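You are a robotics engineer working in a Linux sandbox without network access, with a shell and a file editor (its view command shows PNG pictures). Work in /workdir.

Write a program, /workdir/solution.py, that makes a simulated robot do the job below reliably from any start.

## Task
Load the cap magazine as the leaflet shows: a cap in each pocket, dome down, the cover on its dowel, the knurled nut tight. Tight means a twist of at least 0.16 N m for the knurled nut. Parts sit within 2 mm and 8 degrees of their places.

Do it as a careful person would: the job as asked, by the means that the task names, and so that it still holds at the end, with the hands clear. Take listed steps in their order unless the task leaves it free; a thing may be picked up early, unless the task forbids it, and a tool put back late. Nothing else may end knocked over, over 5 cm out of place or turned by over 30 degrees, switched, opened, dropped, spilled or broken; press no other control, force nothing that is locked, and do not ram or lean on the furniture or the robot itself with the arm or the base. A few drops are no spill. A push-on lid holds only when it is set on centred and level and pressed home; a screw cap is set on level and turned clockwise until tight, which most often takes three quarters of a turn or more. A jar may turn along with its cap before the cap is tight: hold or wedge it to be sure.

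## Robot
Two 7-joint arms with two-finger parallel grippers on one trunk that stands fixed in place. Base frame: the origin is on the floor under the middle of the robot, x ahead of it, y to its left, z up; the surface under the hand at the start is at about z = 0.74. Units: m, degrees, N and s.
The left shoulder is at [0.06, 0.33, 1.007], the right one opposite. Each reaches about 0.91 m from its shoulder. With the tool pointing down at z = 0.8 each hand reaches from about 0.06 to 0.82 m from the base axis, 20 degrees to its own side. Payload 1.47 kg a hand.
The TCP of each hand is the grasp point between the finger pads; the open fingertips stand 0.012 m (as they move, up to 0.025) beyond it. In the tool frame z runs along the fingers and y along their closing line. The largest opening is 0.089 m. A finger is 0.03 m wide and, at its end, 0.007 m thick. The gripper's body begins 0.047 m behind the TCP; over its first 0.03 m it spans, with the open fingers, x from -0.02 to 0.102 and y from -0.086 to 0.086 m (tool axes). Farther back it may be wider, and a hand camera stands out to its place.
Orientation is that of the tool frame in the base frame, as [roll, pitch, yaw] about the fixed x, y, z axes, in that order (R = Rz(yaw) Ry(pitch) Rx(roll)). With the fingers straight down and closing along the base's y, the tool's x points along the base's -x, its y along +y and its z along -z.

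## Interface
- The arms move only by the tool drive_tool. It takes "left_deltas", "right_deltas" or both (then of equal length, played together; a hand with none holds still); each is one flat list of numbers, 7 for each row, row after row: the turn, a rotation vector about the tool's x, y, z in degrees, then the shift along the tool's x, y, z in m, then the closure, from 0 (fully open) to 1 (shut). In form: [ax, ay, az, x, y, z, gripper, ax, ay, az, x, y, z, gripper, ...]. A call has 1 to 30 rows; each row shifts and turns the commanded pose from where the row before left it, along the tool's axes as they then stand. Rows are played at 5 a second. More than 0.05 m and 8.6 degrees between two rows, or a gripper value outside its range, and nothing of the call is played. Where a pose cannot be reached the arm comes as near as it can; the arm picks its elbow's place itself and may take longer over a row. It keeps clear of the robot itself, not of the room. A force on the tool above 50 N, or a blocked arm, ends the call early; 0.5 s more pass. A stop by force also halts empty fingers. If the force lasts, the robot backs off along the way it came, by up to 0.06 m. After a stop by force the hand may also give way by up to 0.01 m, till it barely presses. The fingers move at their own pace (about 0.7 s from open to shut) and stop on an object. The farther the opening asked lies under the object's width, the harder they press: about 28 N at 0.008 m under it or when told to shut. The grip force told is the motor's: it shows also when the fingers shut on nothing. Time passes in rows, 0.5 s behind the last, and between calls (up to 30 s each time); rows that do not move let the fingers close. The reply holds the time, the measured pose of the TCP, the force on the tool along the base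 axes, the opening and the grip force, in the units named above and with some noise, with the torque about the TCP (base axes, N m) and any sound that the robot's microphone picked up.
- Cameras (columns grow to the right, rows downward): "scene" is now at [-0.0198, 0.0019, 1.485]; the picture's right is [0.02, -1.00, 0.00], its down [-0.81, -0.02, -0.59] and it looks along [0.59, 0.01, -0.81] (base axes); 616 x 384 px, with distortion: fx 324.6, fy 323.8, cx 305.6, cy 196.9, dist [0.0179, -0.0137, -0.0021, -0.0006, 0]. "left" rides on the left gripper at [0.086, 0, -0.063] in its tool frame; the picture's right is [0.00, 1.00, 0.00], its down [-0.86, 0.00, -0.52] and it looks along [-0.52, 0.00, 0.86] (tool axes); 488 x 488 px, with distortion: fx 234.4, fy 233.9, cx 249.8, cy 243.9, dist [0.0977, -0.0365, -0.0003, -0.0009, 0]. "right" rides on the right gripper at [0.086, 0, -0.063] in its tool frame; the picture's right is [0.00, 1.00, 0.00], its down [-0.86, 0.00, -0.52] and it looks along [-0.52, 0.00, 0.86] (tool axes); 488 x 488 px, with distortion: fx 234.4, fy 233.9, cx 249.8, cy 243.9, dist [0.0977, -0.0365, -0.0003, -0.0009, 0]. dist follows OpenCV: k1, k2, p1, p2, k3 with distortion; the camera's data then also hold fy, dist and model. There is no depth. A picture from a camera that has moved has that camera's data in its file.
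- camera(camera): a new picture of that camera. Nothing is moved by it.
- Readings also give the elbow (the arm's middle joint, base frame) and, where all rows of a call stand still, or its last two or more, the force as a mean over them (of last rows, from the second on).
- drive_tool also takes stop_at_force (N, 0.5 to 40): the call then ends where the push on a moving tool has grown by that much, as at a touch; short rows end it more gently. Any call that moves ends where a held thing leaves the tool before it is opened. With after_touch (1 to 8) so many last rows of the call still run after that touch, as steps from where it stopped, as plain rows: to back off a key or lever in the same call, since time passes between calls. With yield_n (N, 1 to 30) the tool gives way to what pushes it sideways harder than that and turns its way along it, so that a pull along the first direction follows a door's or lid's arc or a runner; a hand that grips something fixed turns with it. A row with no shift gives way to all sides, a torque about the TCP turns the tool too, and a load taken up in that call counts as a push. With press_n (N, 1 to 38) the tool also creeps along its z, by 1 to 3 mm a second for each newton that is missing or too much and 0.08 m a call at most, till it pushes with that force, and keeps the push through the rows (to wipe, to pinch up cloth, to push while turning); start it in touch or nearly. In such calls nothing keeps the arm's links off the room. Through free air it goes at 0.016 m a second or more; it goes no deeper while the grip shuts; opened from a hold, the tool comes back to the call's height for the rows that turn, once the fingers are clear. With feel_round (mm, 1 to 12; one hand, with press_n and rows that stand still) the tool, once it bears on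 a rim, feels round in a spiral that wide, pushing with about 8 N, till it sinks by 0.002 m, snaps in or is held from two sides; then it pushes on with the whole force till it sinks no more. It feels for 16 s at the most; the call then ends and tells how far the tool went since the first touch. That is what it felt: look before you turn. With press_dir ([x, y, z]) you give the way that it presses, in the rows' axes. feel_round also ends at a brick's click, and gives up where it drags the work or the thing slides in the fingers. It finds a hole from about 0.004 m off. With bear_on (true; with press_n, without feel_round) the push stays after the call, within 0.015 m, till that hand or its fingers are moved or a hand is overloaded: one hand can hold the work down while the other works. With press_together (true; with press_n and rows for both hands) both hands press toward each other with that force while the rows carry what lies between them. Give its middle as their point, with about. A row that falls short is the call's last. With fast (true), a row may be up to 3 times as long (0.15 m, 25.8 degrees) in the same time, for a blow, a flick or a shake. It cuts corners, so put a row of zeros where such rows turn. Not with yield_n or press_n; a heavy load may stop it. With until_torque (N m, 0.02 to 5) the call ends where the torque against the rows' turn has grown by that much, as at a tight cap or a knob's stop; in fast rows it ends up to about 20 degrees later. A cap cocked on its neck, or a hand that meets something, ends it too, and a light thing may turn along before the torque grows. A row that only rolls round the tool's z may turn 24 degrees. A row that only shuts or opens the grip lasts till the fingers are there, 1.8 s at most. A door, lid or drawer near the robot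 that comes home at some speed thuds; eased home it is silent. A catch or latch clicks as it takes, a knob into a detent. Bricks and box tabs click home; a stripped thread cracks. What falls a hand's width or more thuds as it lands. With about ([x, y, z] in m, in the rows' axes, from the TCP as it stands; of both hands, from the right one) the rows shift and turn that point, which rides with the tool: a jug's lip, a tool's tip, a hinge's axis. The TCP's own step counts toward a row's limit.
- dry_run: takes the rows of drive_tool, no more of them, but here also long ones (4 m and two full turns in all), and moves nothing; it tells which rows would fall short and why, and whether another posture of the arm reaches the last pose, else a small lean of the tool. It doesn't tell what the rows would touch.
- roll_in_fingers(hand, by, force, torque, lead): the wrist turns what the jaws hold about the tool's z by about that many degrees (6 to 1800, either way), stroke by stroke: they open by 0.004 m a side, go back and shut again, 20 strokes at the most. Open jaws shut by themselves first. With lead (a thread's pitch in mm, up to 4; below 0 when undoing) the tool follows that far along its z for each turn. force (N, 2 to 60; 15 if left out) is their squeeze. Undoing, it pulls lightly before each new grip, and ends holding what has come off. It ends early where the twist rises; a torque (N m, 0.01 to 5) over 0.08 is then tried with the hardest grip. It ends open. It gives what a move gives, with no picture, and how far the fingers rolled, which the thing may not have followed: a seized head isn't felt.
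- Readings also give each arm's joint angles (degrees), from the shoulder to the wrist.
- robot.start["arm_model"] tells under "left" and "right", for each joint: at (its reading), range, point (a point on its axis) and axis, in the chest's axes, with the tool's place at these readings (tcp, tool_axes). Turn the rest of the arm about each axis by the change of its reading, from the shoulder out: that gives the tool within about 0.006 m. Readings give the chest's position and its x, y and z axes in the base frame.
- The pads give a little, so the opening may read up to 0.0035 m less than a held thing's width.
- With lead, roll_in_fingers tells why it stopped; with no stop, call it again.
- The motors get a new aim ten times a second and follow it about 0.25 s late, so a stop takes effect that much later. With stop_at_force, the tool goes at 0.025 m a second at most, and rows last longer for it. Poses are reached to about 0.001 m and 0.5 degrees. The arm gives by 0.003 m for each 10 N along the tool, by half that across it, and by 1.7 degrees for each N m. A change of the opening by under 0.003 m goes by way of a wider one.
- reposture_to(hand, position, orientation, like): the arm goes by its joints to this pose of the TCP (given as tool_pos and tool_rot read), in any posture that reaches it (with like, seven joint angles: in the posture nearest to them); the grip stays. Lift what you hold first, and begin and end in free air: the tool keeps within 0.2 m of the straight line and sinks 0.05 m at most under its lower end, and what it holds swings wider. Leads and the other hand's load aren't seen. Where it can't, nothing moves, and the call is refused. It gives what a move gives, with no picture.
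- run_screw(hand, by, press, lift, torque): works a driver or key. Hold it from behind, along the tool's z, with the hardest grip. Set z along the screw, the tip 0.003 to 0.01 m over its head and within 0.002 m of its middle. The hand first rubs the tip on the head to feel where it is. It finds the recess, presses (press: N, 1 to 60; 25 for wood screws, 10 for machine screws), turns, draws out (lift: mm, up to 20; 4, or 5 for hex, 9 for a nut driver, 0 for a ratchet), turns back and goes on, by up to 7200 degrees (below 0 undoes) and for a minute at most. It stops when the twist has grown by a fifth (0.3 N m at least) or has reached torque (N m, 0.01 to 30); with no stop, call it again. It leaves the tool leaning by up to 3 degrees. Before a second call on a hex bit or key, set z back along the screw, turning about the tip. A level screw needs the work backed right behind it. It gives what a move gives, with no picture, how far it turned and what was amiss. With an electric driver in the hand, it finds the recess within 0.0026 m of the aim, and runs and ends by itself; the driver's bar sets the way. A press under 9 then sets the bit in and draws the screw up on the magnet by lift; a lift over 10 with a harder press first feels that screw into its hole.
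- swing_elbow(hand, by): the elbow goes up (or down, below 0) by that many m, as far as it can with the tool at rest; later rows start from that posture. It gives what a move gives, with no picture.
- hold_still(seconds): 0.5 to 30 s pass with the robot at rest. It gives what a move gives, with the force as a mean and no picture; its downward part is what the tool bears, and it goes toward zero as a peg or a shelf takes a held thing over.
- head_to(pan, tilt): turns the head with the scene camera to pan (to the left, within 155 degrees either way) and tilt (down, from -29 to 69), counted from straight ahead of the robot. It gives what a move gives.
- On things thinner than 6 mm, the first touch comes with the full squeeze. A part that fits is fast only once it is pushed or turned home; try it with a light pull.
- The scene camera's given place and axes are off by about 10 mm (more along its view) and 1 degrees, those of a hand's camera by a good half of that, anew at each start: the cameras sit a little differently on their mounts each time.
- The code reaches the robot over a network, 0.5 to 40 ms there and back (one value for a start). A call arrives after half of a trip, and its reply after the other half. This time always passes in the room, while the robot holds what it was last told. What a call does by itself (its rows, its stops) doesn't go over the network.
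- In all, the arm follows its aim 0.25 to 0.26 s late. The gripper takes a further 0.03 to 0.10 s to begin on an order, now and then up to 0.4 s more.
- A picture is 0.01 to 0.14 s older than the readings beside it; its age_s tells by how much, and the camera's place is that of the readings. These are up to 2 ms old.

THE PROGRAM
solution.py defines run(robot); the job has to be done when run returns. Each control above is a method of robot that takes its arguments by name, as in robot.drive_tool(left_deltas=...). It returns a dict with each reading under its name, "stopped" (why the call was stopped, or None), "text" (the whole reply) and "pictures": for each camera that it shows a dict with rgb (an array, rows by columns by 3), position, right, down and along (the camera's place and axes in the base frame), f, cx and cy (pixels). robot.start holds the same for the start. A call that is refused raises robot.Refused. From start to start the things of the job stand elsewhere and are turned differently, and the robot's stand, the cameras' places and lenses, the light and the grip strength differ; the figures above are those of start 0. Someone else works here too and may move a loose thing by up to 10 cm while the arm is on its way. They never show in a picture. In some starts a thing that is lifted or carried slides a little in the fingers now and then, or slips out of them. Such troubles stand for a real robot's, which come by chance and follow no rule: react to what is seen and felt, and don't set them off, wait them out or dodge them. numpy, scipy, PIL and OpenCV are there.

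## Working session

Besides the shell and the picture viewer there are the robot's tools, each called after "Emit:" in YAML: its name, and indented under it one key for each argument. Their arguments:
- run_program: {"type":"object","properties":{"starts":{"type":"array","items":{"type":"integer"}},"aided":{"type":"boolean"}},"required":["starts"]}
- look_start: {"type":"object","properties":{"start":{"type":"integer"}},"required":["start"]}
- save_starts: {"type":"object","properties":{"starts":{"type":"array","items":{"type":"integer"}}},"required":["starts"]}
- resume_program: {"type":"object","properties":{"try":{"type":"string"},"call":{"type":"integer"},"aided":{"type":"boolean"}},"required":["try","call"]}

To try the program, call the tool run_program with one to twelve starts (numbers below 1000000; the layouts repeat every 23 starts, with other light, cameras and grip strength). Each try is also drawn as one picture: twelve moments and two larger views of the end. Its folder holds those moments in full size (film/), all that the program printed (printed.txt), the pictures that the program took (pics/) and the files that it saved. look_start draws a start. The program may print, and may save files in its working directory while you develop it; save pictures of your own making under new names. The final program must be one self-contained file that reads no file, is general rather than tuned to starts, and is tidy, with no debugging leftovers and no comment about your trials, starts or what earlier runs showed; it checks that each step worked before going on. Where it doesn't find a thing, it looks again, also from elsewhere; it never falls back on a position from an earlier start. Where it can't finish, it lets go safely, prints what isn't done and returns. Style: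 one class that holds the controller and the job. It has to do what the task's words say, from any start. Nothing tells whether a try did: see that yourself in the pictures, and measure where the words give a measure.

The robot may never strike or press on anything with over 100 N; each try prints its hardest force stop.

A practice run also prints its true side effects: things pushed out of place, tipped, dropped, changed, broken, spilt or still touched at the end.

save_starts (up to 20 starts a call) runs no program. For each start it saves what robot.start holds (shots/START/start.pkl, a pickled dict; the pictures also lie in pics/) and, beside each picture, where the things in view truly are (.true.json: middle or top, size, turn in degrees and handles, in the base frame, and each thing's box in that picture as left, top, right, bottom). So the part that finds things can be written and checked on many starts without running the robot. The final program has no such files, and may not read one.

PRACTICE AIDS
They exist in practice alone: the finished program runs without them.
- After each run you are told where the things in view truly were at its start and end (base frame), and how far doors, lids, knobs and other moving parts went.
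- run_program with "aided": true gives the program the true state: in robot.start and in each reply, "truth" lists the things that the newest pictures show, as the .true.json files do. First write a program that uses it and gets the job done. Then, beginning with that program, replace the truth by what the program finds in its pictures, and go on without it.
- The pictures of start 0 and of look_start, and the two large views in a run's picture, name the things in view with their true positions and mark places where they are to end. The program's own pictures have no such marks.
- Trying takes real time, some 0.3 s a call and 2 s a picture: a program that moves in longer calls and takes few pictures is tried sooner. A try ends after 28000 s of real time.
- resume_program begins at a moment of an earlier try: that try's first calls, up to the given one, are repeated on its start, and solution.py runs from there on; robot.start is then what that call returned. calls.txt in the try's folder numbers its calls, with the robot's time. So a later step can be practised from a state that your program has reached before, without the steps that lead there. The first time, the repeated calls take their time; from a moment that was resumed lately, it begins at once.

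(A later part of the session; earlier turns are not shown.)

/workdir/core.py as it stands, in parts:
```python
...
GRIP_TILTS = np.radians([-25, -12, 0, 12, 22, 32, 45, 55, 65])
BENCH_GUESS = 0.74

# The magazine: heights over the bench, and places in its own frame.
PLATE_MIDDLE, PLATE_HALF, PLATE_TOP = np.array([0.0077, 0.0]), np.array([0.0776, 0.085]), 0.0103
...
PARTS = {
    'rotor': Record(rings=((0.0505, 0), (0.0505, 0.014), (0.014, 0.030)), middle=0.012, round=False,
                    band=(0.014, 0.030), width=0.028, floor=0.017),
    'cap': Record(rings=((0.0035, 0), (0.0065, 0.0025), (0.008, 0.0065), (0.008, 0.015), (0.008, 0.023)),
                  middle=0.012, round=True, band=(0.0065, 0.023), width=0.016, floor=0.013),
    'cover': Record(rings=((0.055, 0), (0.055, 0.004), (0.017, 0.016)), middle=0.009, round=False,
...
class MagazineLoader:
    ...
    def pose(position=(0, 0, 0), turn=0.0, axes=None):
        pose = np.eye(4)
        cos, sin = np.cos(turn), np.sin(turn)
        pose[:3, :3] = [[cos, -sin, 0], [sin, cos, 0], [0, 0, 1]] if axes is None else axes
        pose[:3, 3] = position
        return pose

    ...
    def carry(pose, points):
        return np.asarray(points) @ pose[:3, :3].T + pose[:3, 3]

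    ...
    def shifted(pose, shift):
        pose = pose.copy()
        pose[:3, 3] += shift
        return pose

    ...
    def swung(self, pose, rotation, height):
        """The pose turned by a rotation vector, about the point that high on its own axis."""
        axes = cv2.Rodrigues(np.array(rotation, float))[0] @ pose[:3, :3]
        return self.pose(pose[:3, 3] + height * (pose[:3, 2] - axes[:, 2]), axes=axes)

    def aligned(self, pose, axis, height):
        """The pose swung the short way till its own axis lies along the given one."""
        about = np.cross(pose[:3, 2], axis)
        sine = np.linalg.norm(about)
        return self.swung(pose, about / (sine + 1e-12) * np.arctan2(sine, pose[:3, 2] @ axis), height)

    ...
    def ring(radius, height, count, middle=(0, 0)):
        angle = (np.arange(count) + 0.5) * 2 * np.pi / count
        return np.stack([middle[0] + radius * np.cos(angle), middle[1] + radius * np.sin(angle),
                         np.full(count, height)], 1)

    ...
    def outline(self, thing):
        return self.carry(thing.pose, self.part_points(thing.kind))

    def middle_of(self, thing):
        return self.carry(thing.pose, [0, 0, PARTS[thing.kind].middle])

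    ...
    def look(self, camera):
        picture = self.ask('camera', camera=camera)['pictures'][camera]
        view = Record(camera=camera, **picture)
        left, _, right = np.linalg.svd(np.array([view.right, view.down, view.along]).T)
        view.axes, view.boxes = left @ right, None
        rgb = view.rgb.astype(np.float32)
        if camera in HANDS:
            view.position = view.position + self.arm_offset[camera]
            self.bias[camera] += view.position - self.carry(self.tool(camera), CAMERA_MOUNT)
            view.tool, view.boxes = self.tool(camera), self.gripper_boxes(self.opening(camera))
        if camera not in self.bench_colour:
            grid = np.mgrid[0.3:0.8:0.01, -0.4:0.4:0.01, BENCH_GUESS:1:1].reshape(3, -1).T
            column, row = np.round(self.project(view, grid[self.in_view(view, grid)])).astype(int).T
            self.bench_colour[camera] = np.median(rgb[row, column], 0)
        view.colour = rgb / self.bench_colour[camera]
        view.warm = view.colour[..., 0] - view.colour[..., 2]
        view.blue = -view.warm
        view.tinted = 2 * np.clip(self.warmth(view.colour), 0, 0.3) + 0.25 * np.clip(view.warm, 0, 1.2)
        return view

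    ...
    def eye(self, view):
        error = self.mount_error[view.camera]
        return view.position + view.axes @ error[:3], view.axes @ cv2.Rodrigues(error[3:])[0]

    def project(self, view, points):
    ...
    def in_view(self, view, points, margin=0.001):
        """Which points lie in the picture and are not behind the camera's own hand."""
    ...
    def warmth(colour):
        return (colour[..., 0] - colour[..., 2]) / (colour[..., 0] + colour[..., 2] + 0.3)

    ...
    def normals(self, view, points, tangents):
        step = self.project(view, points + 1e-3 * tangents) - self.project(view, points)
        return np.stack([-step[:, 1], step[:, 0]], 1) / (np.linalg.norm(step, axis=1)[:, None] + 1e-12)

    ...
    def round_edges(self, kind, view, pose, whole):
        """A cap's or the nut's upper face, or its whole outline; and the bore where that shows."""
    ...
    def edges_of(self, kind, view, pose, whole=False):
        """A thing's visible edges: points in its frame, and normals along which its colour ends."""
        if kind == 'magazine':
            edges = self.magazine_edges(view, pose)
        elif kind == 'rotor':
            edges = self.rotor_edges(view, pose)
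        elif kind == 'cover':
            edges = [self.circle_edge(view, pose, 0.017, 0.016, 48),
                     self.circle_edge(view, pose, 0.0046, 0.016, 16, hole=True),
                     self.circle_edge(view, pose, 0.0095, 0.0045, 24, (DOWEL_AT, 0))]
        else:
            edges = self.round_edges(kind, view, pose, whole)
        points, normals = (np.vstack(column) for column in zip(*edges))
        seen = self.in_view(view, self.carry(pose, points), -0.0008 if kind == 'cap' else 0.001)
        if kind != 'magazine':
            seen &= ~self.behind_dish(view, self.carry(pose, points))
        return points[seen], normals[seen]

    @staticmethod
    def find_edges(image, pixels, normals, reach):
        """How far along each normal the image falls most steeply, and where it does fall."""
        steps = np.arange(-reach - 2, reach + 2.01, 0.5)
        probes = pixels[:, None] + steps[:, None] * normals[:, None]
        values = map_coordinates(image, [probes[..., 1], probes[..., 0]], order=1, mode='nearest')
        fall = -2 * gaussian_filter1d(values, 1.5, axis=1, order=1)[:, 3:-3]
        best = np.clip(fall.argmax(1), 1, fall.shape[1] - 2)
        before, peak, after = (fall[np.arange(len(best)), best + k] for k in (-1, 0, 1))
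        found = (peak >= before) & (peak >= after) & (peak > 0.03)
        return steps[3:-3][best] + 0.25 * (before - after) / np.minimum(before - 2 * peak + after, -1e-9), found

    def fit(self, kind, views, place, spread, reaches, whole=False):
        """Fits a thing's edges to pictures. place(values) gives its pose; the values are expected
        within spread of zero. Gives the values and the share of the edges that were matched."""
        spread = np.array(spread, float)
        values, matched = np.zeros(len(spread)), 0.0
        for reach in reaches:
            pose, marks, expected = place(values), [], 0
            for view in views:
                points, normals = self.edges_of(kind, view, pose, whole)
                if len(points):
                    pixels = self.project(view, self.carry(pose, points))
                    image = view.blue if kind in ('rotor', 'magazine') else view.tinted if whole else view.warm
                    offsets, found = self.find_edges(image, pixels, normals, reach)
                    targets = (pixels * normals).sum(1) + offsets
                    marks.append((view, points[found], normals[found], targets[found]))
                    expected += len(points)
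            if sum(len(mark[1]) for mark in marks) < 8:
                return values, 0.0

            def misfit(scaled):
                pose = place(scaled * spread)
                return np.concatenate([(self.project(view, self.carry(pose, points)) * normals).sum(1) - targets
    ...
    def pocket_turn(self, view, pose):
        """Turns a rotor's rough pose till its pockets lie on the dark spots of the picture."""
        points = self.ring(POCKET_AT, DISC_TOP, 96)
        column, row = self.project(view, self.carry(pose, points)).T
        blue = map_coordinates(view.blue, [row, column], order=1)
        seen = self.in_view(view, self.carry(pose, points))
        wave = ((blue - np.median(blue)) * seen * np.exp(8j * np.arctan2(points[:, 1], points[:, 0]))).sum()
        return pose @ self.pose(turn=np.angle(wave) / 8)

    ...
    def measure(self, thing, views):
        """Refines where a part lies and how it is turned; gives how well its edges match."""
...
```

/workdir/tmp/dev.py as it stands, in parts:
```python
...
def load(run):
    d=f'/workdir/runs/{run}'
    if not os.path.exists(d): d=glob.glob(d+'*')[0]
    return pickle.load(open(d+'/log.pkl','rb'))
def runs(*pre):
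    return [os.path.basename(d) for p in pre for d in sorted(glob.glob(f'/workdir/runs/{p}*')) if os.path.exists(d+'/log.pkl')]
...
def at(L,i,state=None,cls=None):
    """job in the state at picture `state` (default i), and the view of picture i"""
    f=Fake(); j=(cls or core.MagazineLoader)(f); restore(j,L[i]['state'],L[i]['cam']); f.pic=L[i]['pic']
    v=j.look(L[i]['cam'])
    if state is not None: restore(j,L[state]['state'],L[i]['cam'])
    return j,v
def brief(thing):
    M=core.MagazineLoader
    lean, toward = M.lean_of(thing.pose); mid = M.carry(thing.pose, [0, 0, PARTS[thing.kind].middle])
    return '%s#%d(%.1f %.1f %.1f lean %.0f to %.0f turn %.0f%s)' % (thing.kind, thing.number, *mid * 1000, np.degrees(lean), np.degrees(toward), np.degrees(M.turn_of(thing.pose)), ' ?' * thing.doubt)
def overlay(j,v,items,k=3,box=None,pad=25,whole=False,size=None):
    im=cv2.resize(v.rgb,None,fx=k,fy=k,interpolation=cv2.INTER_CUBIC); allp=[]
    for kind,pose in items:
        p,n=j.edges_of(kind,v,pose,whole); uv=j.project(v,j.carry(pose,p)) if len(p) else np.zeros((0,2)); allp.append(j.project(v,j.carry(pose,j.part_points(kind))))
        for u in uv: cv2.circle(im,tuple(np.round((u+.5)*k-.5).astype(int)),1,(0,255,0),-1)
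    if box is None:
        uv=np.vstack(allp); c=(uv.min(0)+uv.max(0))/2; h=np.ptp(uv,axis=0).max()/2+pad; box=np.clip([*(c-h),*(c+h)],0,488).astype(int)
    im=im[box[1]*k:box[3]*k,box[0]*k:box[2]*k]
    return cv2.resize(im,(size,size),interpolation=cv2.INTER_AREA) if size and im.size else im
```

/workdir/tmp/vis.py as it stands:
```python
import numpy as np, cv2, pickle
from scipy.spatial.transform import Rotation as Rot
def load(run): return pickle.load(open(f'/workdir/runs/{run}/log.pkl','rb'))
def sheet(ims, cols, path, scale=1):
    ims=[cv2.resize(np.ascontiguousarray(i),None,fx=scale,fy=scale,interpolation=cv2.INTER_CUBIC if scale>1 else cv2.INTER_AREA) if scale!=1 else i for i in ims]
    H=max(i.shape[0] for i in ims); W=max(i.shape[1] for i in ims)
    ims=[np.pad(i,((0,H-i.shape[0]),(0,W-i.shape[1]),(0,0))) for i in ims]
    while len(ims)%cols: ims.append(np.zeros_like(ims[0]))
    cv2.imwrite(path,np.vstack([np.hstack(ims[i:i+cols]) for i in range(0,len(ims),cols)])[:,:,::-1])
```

View /workdir/tmp/o.png

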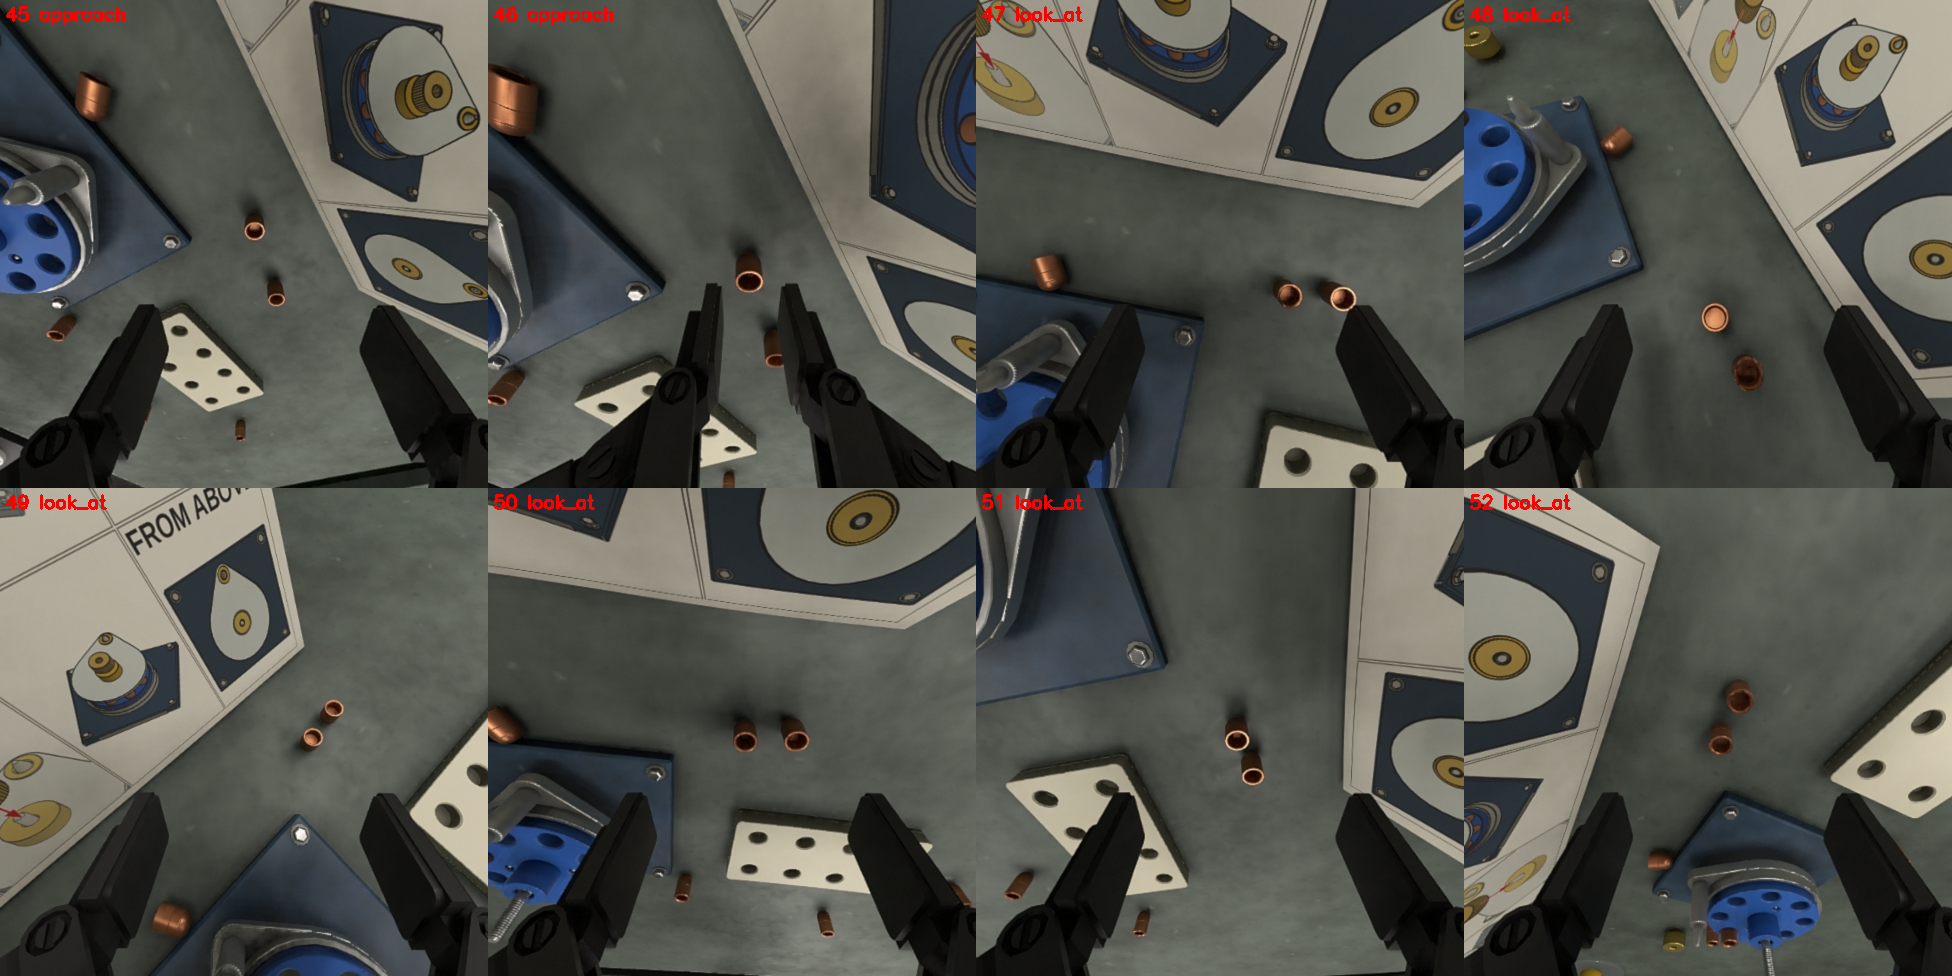

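```bash
cd /workdir/tmp; cat > o1.py <<'EOF'
from dev import *
from functools import partial
r=sys.argv[1]; idx=[int(a) for a in sys.argv[2:]]
L=load(r); views=[at(L,i)[1] for i in idx]; j,v=at(L,idx[-1])
thing=[t for t in j.loose.values() if t.doubt][0]; print(brief(thing))
part=PARTS[thing.kind]; rough=thing.pose.copy(); res=[]
def place(start, values): return j.shifted(j.swung(start, values[3:], part.middle), values[:3])
for lean,count in ((0, 1), (45, 4), (90, 8), (135, 4), (180, 1)):
    for axis in j.ring(np.sin(np.radians(lean - 0.1)), np.cos(np.radians(lean - 0.1)), count):
        placed = partial(place, j.aligned(rough, axis, part.middle))
        values, matched = j.fit(thing.kind, views, placed, [0.005, 0.005, 0.008, 0.3, 0.3, 0.3],(10, 6, 4, 2.5, 2), part.round)
        thing.pose=placed(values); print(lean, brief(thing), round(matched,2)); res.append((matched,lean,thing.pose))
best=max(res,key=lambda r:r[0])[2]; up=j.pose([*best[:2,3]+0.012*best[:2,2],j.bench]); 
ims=[overlay(j,v,[(thing.kind,p)],8,whole=True,size=400,pad=12) for p in (res[0][2],best) for v in views]
for v in views:
    c=j.project(v,j.middle_of(thing))[0].astype(int); t=v.tinted[c[1]-30:c[1]+30,c[0]-30:c[0]+30]
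    ims.append(cv2.cvtColor(cv2.resize((t*255).clip(0,255).astype(np.uint8),(400,400),interpolation=cv2.INTER_NEAREST),cv2.COLOR_GRAY2RGB))
sheet(ims,len(views),'/workdir/tmp/o.png',1)
EOF
python3 o1.py 015_start7 50 51 52; cp o.png o2.png; python3 o1.py 015_start3 39 40 41
```

```text
cap#14(691.5 -238.1 752.3 lean 0 to 0 turn 0 ?)
0 cap#14(692.6 -235.6 752.7 lean 1 to 0 turn -9 ?) 0.6
45 cap#14(692.7 -235.7 753.0 lean 0 to 0 turn -14 ?) 0.6
45 cap#14(690.7 -232.9 751.8 lean 44 to 125 turn -12 ?) 0.32
45 cap#14(690.9 -239.0 750.5 lean 52 to -118 turn -20 ?) 0.38
45 cap#14(690.8 -233.5 752.0 lean 94 to -75 turn 17 ?) 0.31
90 cap#14(695.1 -234.8 756.7 lean 136 to 10 turn -121 ?) 0.35
90 cap#14(693.0 -235.9 757.6 lean 177 to 147 turn -38 ?) 0.88
90 cap#14(692.4 -235.8 756.1 lean 57 to 90 turn -1 ?) 0.27
90 cap#14(687.9 -236.6 746.7 lean 106 to -169 turn 138 ?) 0.44
90 cap#14(689.1 -236.3 750.9 lean 49 to -170 turn -12 ?) 0.38
90 cap#14(691.3 -239.1 750.8 lean 52 to -112 turn -28 ?) 0.39
90 cap#14(692.2 -235.5 753.3 lean 126 to -94 turn 13 ?) 0.32
90 cap#14(692.4 -235.2 756.4 lean 176 to -67 turn 126 ?) 0.81
135 cap#14(692.5 -235.2 756.3 lean 176 to -78 turn -107 ?) 0.81
135 cap#14(692.2 -234.9 753.1 lean 115 to 117 turn 59 ?) 0.42
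135 cap#14(690.1 -236.0 756.5 lean 144 to -153 turn -79 ?) 0.44
135 cap#14(692.4 -235.2 756.2 lean 176 to -74 turn 86 ?) 0.83
180 cap#14(692.3 -235.2 756.3 lean 176 to -70 turn 162 ?) 0.82
cap#12(635.3 182.0 752.6 lean 0 to 0 turn 0 ?)
0 cap#12(637.6 182.1 753.6 lean 26 to -176 turn -10 ?) 0.68
45 cap#12(634.6 179.2 750.9 lean 83 to 30 turn -57 ?) 0.32
45 cap#12(636.6 183.7 752.6 lean 46 to 153 turn 8 ?) 0.44
45 cap#12(637.7 182.1 753.6 lean 26 to -176 turn -10 ?) 0.68
45 cap#12(635.5 185.7 751.2 lean 71 to -45 turn 36 ?) 0.29
90 cap#12(636.1 181.9 757.1 lean 155 to 5 turn -129 ?) 0.78
90 cap#12(634.3 184.6 756.2 lean 141 to 99 turn -17 ?) 0.46
90 cap#12(636.9 178.0 762.0 lean 119 to 120 turn 31 ?) 0.44
90 cap#12(635.3 182.7 750.7 lean 75 to 173 turn 32 ?) 0.61
90 cap#12(637.6 182.0 753.6 lean 26 to -174 turn 12 ?) 0.67
90 cap#12(635.9 179.9 750.8 lean 69 to -149 turn -41 ?) 0.51
90 cap#12(637.0 179.2 758.4 lean 114 to -47 turn 52 ?) 0.38
90 cap#12(636.1 181.9 757.0 lean 156 to 4 turn 109 ?) 0.78
135 cap#12(636.2 181.9 756.9 lean 156 to 4 turn -56 ?) 0.76
135 cap#12(636.9 178.2 761.6 lean 122 to 119 turn 72 ?) 0.4
135 cap#12(635.6 179.7 749.0 lean 92 to -149 turn -62 ?) 0.52
135 cap#12(636.2 181.9 756.9 lean 156 to 4 turn 111 ?) 0.76
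180 cap#12(636.2 181.9 756.9 lean 156 to 4 turn 171 ?) 0.77
```

View /workdir/tmp/o2.png

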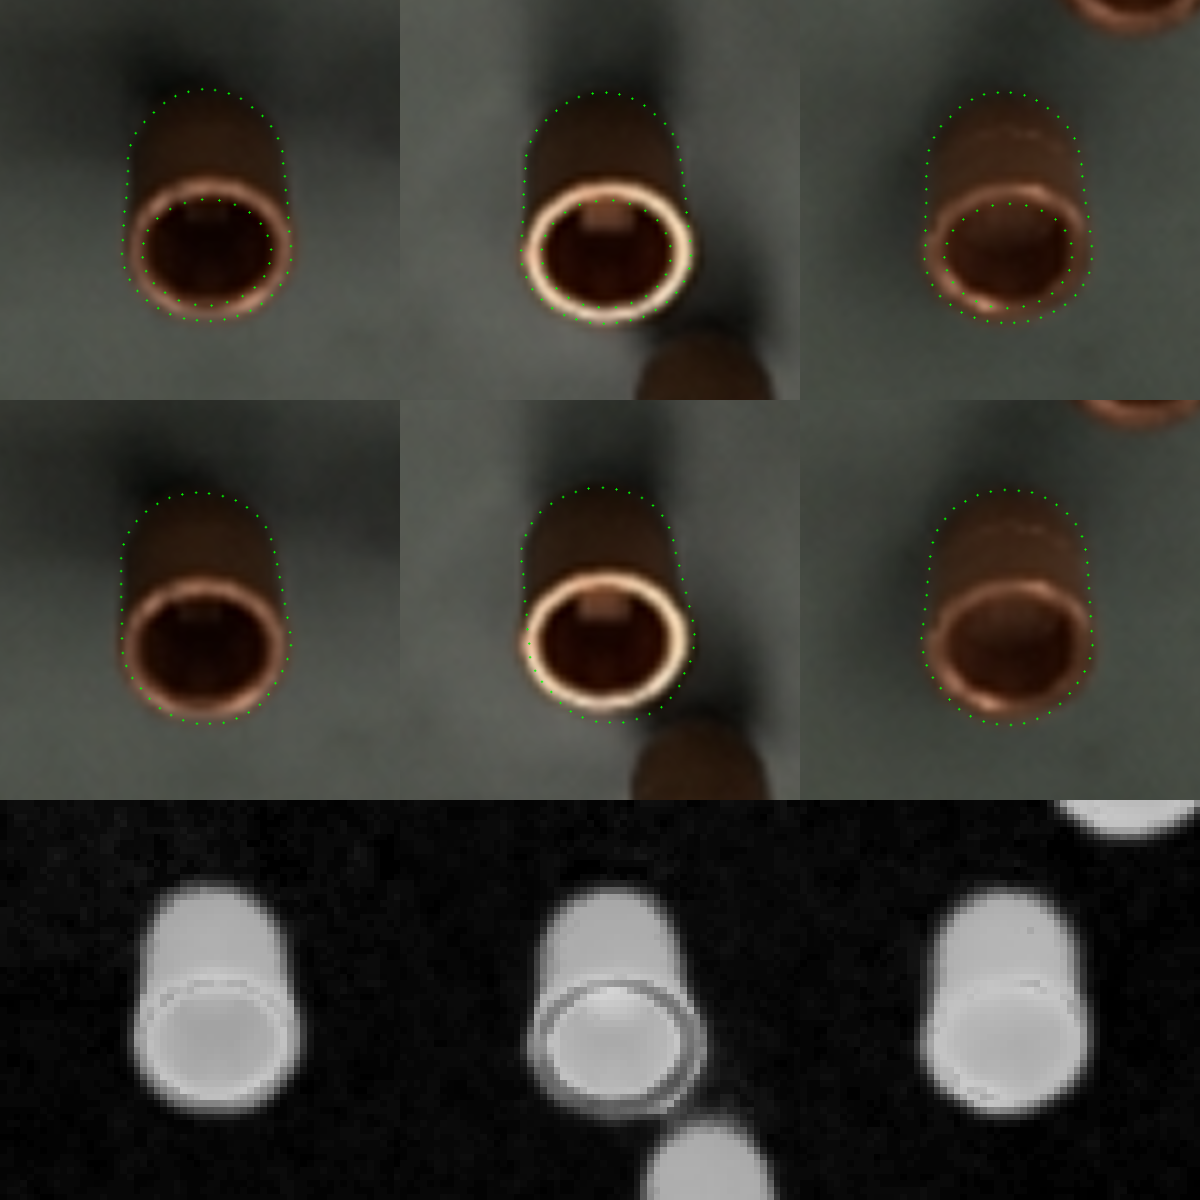

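View /workdir/tmp/o.png

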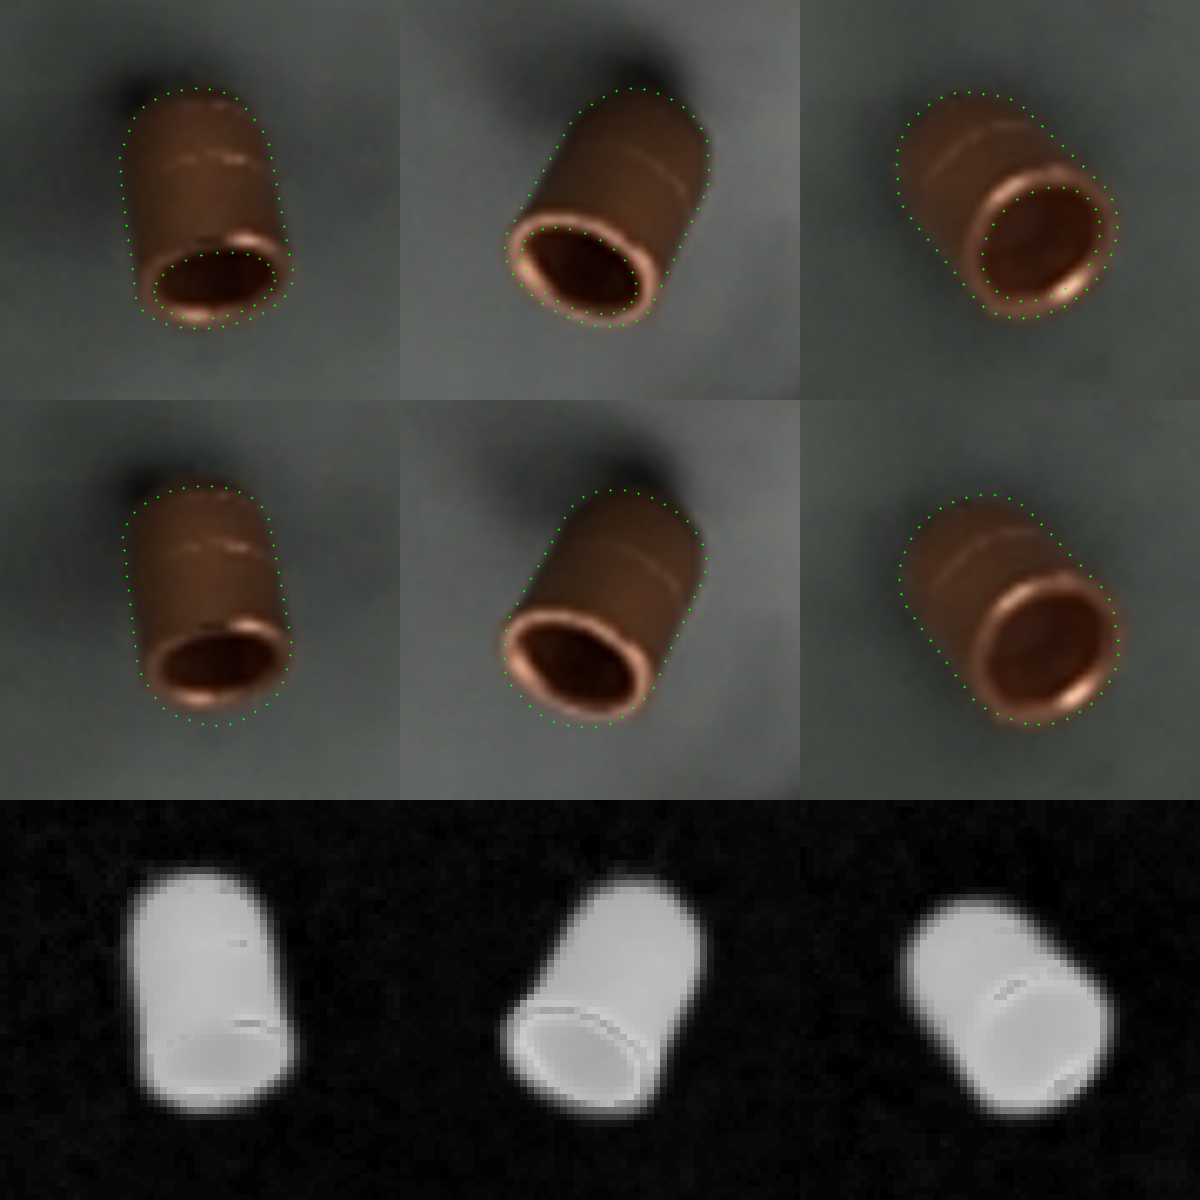

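```bash
cd /workdir; python3 - <<'EOF'
p='src/2_see.py'; s=open(p).read()
s=s.replace('''        view.warm = view.colour[..., 0] - view.colour[..., 2]
        view.blue = -view.warm
        view.tinted = 2 * np.clip(self.warmth(view.colour), 0, 0.3) + 0.25 * np.clip(view.warm, 0, 1.2)
''','''        warm = view.colour[..., 0] - view.colour[..., 2]
        tinted = 2 * np.clip(self.warmth(view.colour), 0, 0.3) + 0.25 * np.clip(warm, 0, 1.2)
        view.layers = np.stack([warm, -warm, tinted])
''')
s=s.replace('''        """A thing's visible edges: points in its frame, and normals along which its colour ends."""''','''        """A thing's visible edges: points in its frame, normals along which its colour ends, and
        the picture's layer that shows this."""''')
s=s.replace('''        points, normals = (np.vstack(column) for column in zip(*edges))
''','''        points, normals = (np.vstack(column) for column in zip(*edges))
        layers = np.full(len(points), BLUE if kind in ('rotor', 'magazine') else WARM)
        if whole:
            layers[:len(edges[0][0])] = TINTED
''')
s=s.replace("        return points[seen], normals[seen]\n","        return points[seen], normals[seen], layers[seen]\n")
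s=s.replace('''    def find_edges(image, pixels, normals, reach):
        """How far along each normal the image falls most steeply, and where it does fall."""
        steps = np.arange(-reach - 2, reach + 2.01, 0.5)
        probes = pixels[:, None] + steps[:, None] * normals[:, None]
        values = map_coordinates(image, [probes[..., 1], probes[..., 0]], order=1, mode='nearest')
''','''    def find_edges(view, pixels, normals, layers, reach):
        """How far along each normal its layer falls most steeply, and where it does fall."""
        steps = np.arange(-reach - 2, reach + 2.01, 0.5)
        column, row = pixels.T[..., None] + steps * normals.T[..., None]
        values = map_coordinates(view.layers, [layers[:, None] + 0 * row, row, column], order=1, mode='nearest')
''')
s=s.replace("points, normals = self.edges_of(kind, view, pose, whole)","points, normals, layers = self.edges_of(kind, view, pose, whole)")
s=s.replace('''                    image = view.blue if kind in ('rotor', 'magazine') else view.tinted if whole else view.warm
                    offsets, found = self.find_edges(image, pixels, normals, reach)
''','''                    offsets, found = self.find_edges(view, pixels, normals, layers, reach)
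''')
open(p,'w').write(s)
p='src/3_parts.py'; s=open(p).read()
s=s.replace("map_coordinates(view.blue,","map_coordinates(view.layers[BLUE],")
open(p,'w').write(s)
p='src/1_head.py'; s=open(p).read()
s=s.replace("BENCH_GUESS = 0.74\n","BENCH_GUESS = 0.74\nWARM, BLUE, TINTED = range(3)\n")
open(p,'w').write(s)
p='tail.py'; s=open(p).read()
s=s.replace("' ?' * thing.doubt","' ?' * bool(thing.doubt)"); open(p,'w').write(s)
p='tmp/dev.py'; s=open(p).read()
s=s.replace("' ?' * thing.doubt","' ?' * bool(thing.doubt)").replace("p,n=j.edges_of","p,n,_=j.edges_of"); open(p,'w').write(s)
EOF
grep -n "view\.\(warm\|blue\|tinted\)" src/*.py; cat src/[1-5]*.py > core.py; cd tmp; sed -i 's/v.tinted/v.layers[2]/' o1.py; python3 o1.py 015_start7 50 51 52 | sort -k11 -n -r| awk '{print}' | sort -t')' -k2 -n -r | head -4;  python3 o1.py 015_start3 39 40 41 | sort -t')' -k2 -n -r | head -5;  python3 o1.py 015_start3 61 62 63 | sort -t')' -k2 -n -r | head -5; cat c2.py
```

```text
135 cap#14(692.4 -235.2 756.2 lean 176 to -74 turn 86 ?) 0.83
180 cap#14(692.3 -235.2 756.3 lean 176 to -70 turn 162 ?) 0.82
135 cap#14(692.5 -235.2 756.3 lean 176 to -78 turn -107 ?) 0.81
0 cap#14(692.5 -235.7 752.1 lean 1 to 0 turn 15 ?) 0.79
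0 cap#12(637.7 182.0 753.4 lean 25 to -174 turn 19 ?) 0.85
90 cap#12(637.7 182.0 753.3 lean 26 to -173 turn -15 ?) 0.84
45 cap#12(637.7 182.0 753.4 lean 26 to -174 turn -9 ?) 0.83
90 cap#12(636.1 181.9 757.1 lean 156 to 5 turn -129 ?) 0.78
90 cap#12(636.0 181.9 757.0 lean 155 to 5 turn -46 ?) 0.78
90 cap#14(634.2 -243.0 759.5 lean 48 to 114 turn 16 ?) 0.85
45 cap#14(634.2 -243.0 759.4 lean 48 to 114 turn -15 ?) 0.84
180 cap#14(632.9 -241.3 760.2 lean 137 to -68 turn -171 ?) 0.76
135 cap#14(632.8 -241.2 760.2 lean 136 to -68 turn 86 ?) 0.74
90 cap#14(631.7 -243.1 755.8 lean 96 to 144 turn 62 ?) 0.72
from dev import *
import time
cases=[('012_start3',(66,67,30),(.598,.303)),('014_start7',(56,68,69),(.474,-.18)),('014_start9',(31,68,69),(.689,.066)),('014_start11',(46,68,69),(.797,-.251)),('014_start13',(66,68,69),(.493,.139)),('014_start6',(40,66,67),(.61,.206)),('014_start8',(41,42,68,69),(.521,-.033)),('014_start8',(51,52,51),(.608,-.422))]
ims=[];res=[]
for run,pics,xy in cases:
    L=load(run); views=[at(L,i)[1] for i in pics]; j,_=at(L,pics[-1]); j.held=None
    t=Record(number=99,kind='cap',pose=j.pose([*xy,j.bench]),doubt=True,failures=[]); j.loose={}
    t0=time.time(); m=j.orient(t,views); print(run,[v.camera for v in views],brief(t),round(m,2),round(time.time()-t0,1))
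    res.append((run,pics,t.pose))
    for v in views[:3]: ims.append(overlay(j,v,[('cap',t.pose)],k=8,pad=8,whole=True,size=250))
pickle.dump(res,open('c2.pkl','wb'))
sheet(ims,6,'/workdir/tmp/o.png',1)
```

View /workdir/tmp/o.png

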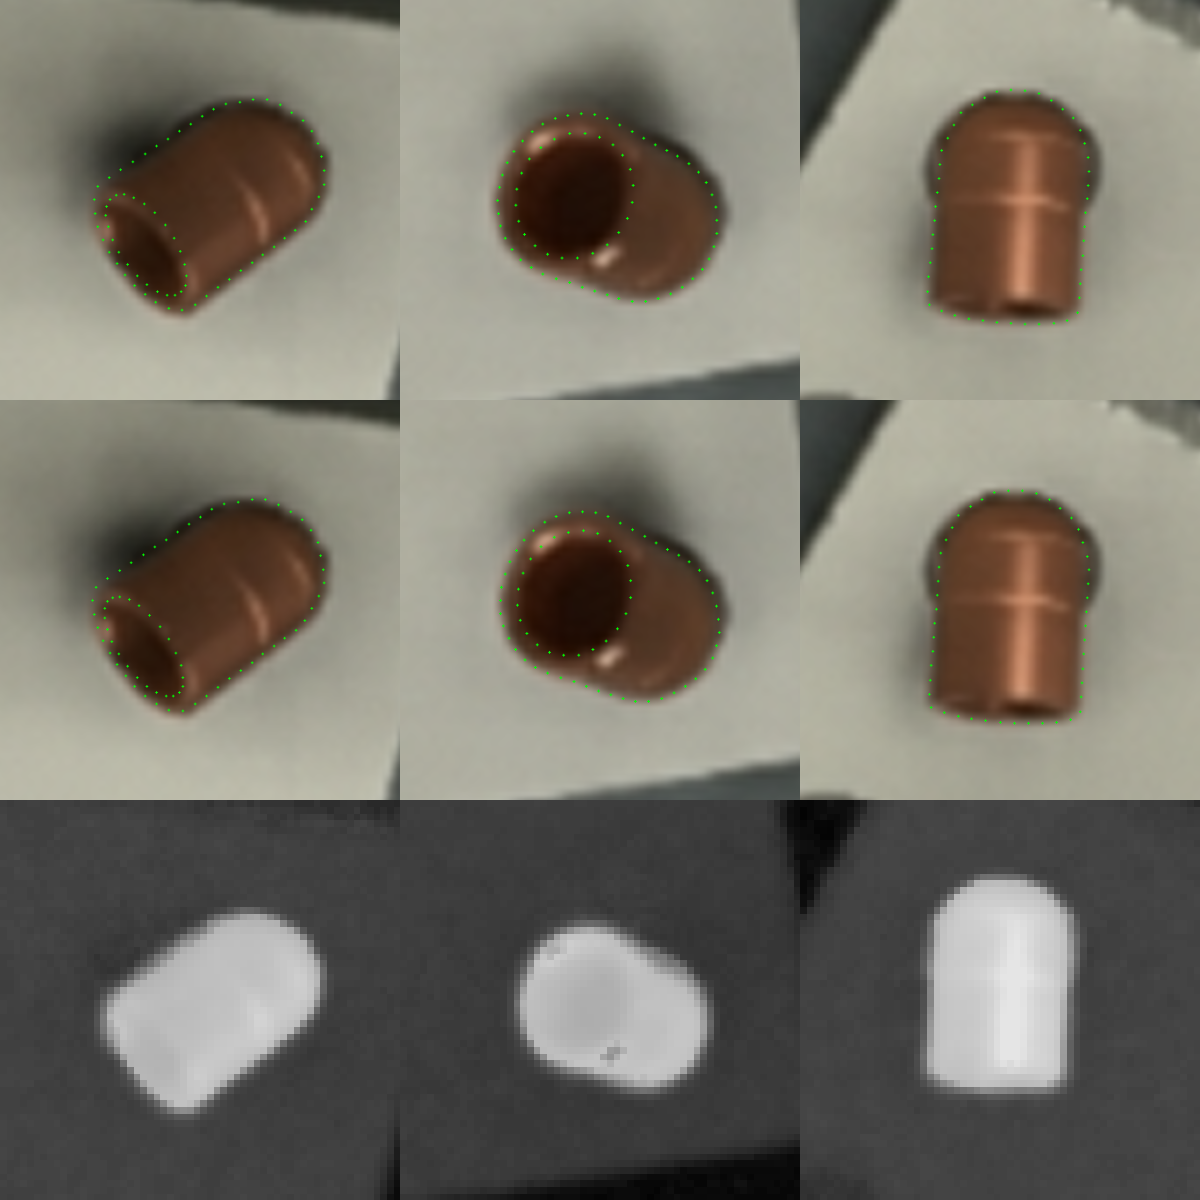

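```bash
cd /workdir/tmp; cat > o2.py <<'EOF'
from dev import *
from functools import partial
from scipy.ndimage import map_coordinates
cases=[('012_start3',(66,67,30),(.598,.303)),('014_start7',(56,68,69),(.474,-.18)),('014_start9',(31,68,69),(.689,.066)),('014_start8',(41,42,68,69),(.521,-.033)),('014_start8',(51,52,51),(.608,-.422)),
('015_start7',(50,51,52),None),('015_start7',(42,43,44),None),('015_start3',(39,40,41),None),('015_start3',(61,62,63),None),('015_start3',(54,55,56),None)]
def mouth(j,v,pose):
    origin=j.carry(np.linalg.inv(pose),j.eye(v)[0])
    if origin[2]<0.35*np.linalg.norm(origin): return np.nan
    lv=[]
    for r in (0.007,0.0048):
        c,rw=j.project(v,j.carry(pose,j.ring(r,0.023,24))).T
        lv.append(map_coordinates(v.colour[...,0],[rw,c],order=1)+0.05)
    return np.median(np.log(lv[0]/lv[1]))
for r,idx,xy in cases:
    L=load(r); views=[at(L,i)[1] for i in idx]; j,v=at(L,idx[-1])
    thing=Record(number=99,kind='cap',pose=j.pose([*xy,j.bench]),doubt=True,failures=[]) if xy else [t for t in j.loose.values() if t.doubt][0]
    part=PARTS[thing.kind]; rough=thing.pose.copy(); res=[]
    def place(start, values): return j.shifted(j.swung(start, values[3:], part.middle), values[:3])
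    for lean,count in ((0, 1), (45, 4), (90, 8), (135, 4), (180, 1)):
        for axis in j.ring(np.sin(np.radians(lean - 0.1)), np.cos(np.radians(lean - 0.1)), count):
            placed = partial(place, j.aligned(rough, axis, part.middle))
            values, matched = j.fit(thing.kind, views, placed, [0.005, 0.005, 0.008, 0.3, 0.3, 0.3],(10, 6, 4, 2.5, 2), part.round)
            res.append((matched,placed(values)))
    res.sort(key=lambda r:-r[0]); shown=[]; print(r,idx)
    for m,p in res:
        if any(p[:3,2]@q[:3,2]>0.95 for q in shown) or len(shown)>2: continue
        shown.append(p); thing.pose=p; E={0:[],2:[]}
        for v in views:
            pts,n,l=j.edges_of('cap',v,p,True); o,f=j.find_edges(v,j.project(v,j.carry(p,pts)),n,l,2.5)
            for k in E: E[k]+=list(np.where(f,o,9)[l==k])
        print('   ',brief(thing),round(m,2),' '.join('L%d %.2f med %.2f'%(k,np.mean(np.abs(e)<1),np.median([x for x in e if x<8] or [0])) for k,e in E.items() if e), np.round([mouth(j,v,p) for v in views],2))
EOF
python3 o2.py
```

```text
012_start3 (66, 67, 30)
    cap#99(594.3 304.5 749.5 lean 90 to -28 turn 62 ?) 0.89 L0 0.29 med -0.12 L2 0.97 med -0.12 [ nan  nan 0.23]
    cap#99(595.2 303.9 748.4 lean 103 to 155 turn 84 ?) 0.77 L2 0.78 med 0.04 [nan nan nan]
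    cap#99(593.3 304.5 747.0 lean 130 to -36 turn 55 ?) 0.76 L2 0.75 med -0.11 [nan nan nan]
014_start7 (56, 68, 69)
    cap#99(473.0 -179.5 748.4 lean 91 to 129 turn 39 ?) 0.98 L2 0.98 med -0.19 [nan nan nan]
    cap#99(472.0 -178.4 748.2 lean 121 to -60 turn 67 ?) 0.83 L2 0.83 med -0.13 [nan nan nan]
    cap#99(472.7 -179.0 748.6 lean 93 to -50 turn 46 ?) 0.76 L2 0.77 med -0.09 [nan nan nan]
014_start9 (31, 68, 69)
    cap#99(690.7 65.2 749.2 lean 102 to -48 turn 54 ?) 0.99 L2 0.97 med -0.05 [nan nan nan]
    cap#99(692.0 64.4 751.3 lean 127 to 144 turn -13 ?) 0.87 L2 0.85 med -0.02 [nan nan nan]
    cap#99(691.3 64.8 749.7 lean 86 to 134 turn 35 ?) 0.77 L2 0.78 med -0.07 [nan nan nan]
014_start8 (41, 42, 68, 69)
    cap#99(521.3 -33.4 752.4 lean 179 to 0 turn 46 ?) 1.0 L2 0.99 med -0.33 [nan nan nan nan]
    cap#99(521.3 -33.3 747.5 lean 1 to -130 turn -11 ?) 0.67 L0 0.00 med 0.00 L2 0.98 med -0.32 [-0.31 -0.31 -0.25 -0.22]
    cap#99(518.4 -34.0 743.0 lean 126 to -162 turn -128 ?) 0.66 L2 0.65 med -0.02 [nan nan nan nan]
014_start8 (51, 52, 51)
    cap#99(608.7 -422.8 748.6 lean 97 to -71 turn 20 ?) 1.0 L2 1.00 med -0.16 [nan nan nan]
    cap#99(609.2 -423.8 751.0 lean 140 to 113 turn -91 ?) 0.99 L2 0.99 med -0.12 [nan nan nan]
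    cap#99(608.9 -423.1 751.5 lean 96 to 110 turn 28 ?) 0.91 L2 0.90 med -0.14 [nan nan nan]
015_start7 (50, 51, 52)
    cap#14(692.4 -235.2 756.2 lean 176 to -74 turn 86 ?) 0.83 L2 0.75 med -0.59 [nan nan nan]
    cap#14(692.5 -235.7 752.1 lean 1 to 0 turn 15 ?) 0.79 L0 0.72 med 0.76 L2 0.88 med -0.32 [1.36 1.64 0.66]
    cap#14(687.9 -236.6 746.7 lean 106 to -169 turn 138 ?) 0.44 L2 0.45 med 0.05 [nan nan nan]
015_start7 (42, 43, 44)
    cap#13(672.7 -73.2 746.7 lean 93 to 31 turn -60 ?) 1.0 L2 0.99 med -0.13 [nan nan nan]
    cap#13(673.8 -72.6 746.6 lean 117 to -149 turn -82 ?) 0.86 L2 0.86 med -0.18 [nan nan nan]
    cap#13(673.4 -72.8 746.8 lean 98 to -149 turn -71 ?) 0.73 L2 0.73 med -0.10 [nan nan nan]
015_start3 (39, 40, 41)
    cap#12(637.7 182.0 753.4 lean 25 to -174 turn 19 ?) 0.85 L0 0.51 med 0.77 L2 0.99 med -0.31 [0.62 1.23 0.59]
    cap#12(636.1 181.9 757.1 lean 156 to 5 turn -129 ?) 0.78 L2 0.76 med -0.47 [nan nan nan]
    cap#12(635.3 182.7 750.7 lean 75 to 173 turn 32 ?) 0.61 L2 0.65 med -0.25 [nan nan nan]
015_start3 (61, 62, 63)
    cap#14(634.2 -243.0 759.5 lean 48 to 114 turn 16 ?) 0.85 L0 0.35 med 1.00 L2 0.99 med -0.28 [0.31 0.62  nan]
    cap#14(632.9 -241.3 760.2 lean 137 to -68 turn -171 ?) 0.76 L2 0.75 med -0.02 [nan nan nan]
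    cap#14(631.7 -243.1 755.8 lean 96 to 144 turn 62 ?) 0.72 L2 0.71 med 0.03 [nan nan nan]
015_start3 (54, 55, 56)
    cap#13(643.3 -62.7 748.7 lean 85 to 90 turn -4 ?) 0.99 L2 0.96 med -0.34 [nan nan nan]
    cap#13(643.3 -61.5 749.0 lean 126 to -87 turn -113 ?) 0.85 L2 0.81 med -0.34 [nan nan nan]
    cap#13(643.2 -62.0 749.6 lean 90 to -90 turn -0 ?) 0.64 L0 0.17 med -0.12 L2 0.72 med -0.30 [  nan -0.08   nan]
```

```bash
cd /workdir/tmp; cat > o3.py <<'EOF'
from dev import *
for r in runs('012','014','015'):
    L=load(r); out={0:[],1:[]}
    for i,e in enumerate(L):
        if not any(n in e['stack'][-1] for n in ('approach','pick','locate','measure')): continue
        j,v=at(L,i)
        for t in j.loose.values():
            if t.kind!='cap' or t.pose[2,2]<.99: continue
            d=np.linalg.norm(j.middle_of(t)-v.position)
            if d>0.135 or not j.in_view(v,j.outline(t)).all(): continue
            m=j.measure(t,[v])
            if m<.5: continue
            row=[]
            for pts,n in j.round_edges('cap',v,t.pose,False):
                o,f=j.find_edges(v,j.project(v,j.carry(t.pose,pts)),n,np.zeros(len(pts),int),2.5); row.append(np.median(o[f]))
            if len(row)==2: out[0].append(row+[m,d])
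    a=np.array(out[0]); print(r,len(a),np.median(a,0) if len(a) else '', a[:,2].min() if len(a) else '')
EOF
python3 o3.py
```

```text
012_start1 0  
012_start2 0  
012_start3 1 [-0.15  -0.471  0.946  0.134] 0.9464285714285714
012_start4 0  
012_start5 0  
012_start6 0  
014_start10 0  
014_start11 0  
014_start12 0  
014_start13 0  
014_start14 1 [-0.258 -0.848  0.804  0.133] 0.8035714285714286
014_start15 0  
014_start16 0  
014_start2 2 [-0.085 -0.174  0.982  0.131] 0.9642857142857143
014_start6 2 [-0.261 -0.743  0.804  0.123] 0.8035714285714286
014_start7 0  
014_start8 0  
014_start9 0  
015_start3 0  
015_start7 0  
```

```bash
cd /workdir/tmp; sed -i 's/d>0.135/d>0.16/' o3.py; python3 o3.py
```

```text
012_start1 8 [0.144 0.197 1.    0.145] 0.9642857142857143
012_start2 0  
012_start3 8 [0.247 0.301 0.973 0.144] 0.6964285714285714
012_start4 11 [0.354 0.796 0.857 0.144] 0.7321428571428571
012_start5 8 [0.209 0.458 0.991 0.145] 0.7321428571428571
012_start6 0  
014_start10 8 [0.32  0.692 0.92  0.144] 0.8392857142857143
014_start11 8 [0.325 0.418 0.964 0.148] 0.8214285714285714
014_start12 0  
014_start13 9 [0.258 0.559 0.875 0.156] 0.7321428571428571
014_start14 10 [0.206 0.272 0.973 0.143] 0.8035714285714286
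014_start15 9 [0.161 0.191 1.    0.144] 0.8571428571428571
014_start16 10 [0.226 0.274 0.938 0.144] 0.8214285714285714
014_start2 12 [0.293 0.452 0.964 0.143] 0.875
014_start6 10 [0.127 0.354 0.964 0.145] 0.7321428571428571
014_start7 10 [0.272 0.388 1.    0.144] 0.6785714285714286
014_start8 8 [0.183 0.309 1.    0.144] 0.9285714285714286
014_start9 8 [0.339 0.607 0.964 0.144] 0.7678571428571429
015_start3 8 [0.247 0.408 1.    0.145] 0.9107142857142857
015_start7 10 [0.268 0.403 1.    0.144] 0.7857142857142857
```

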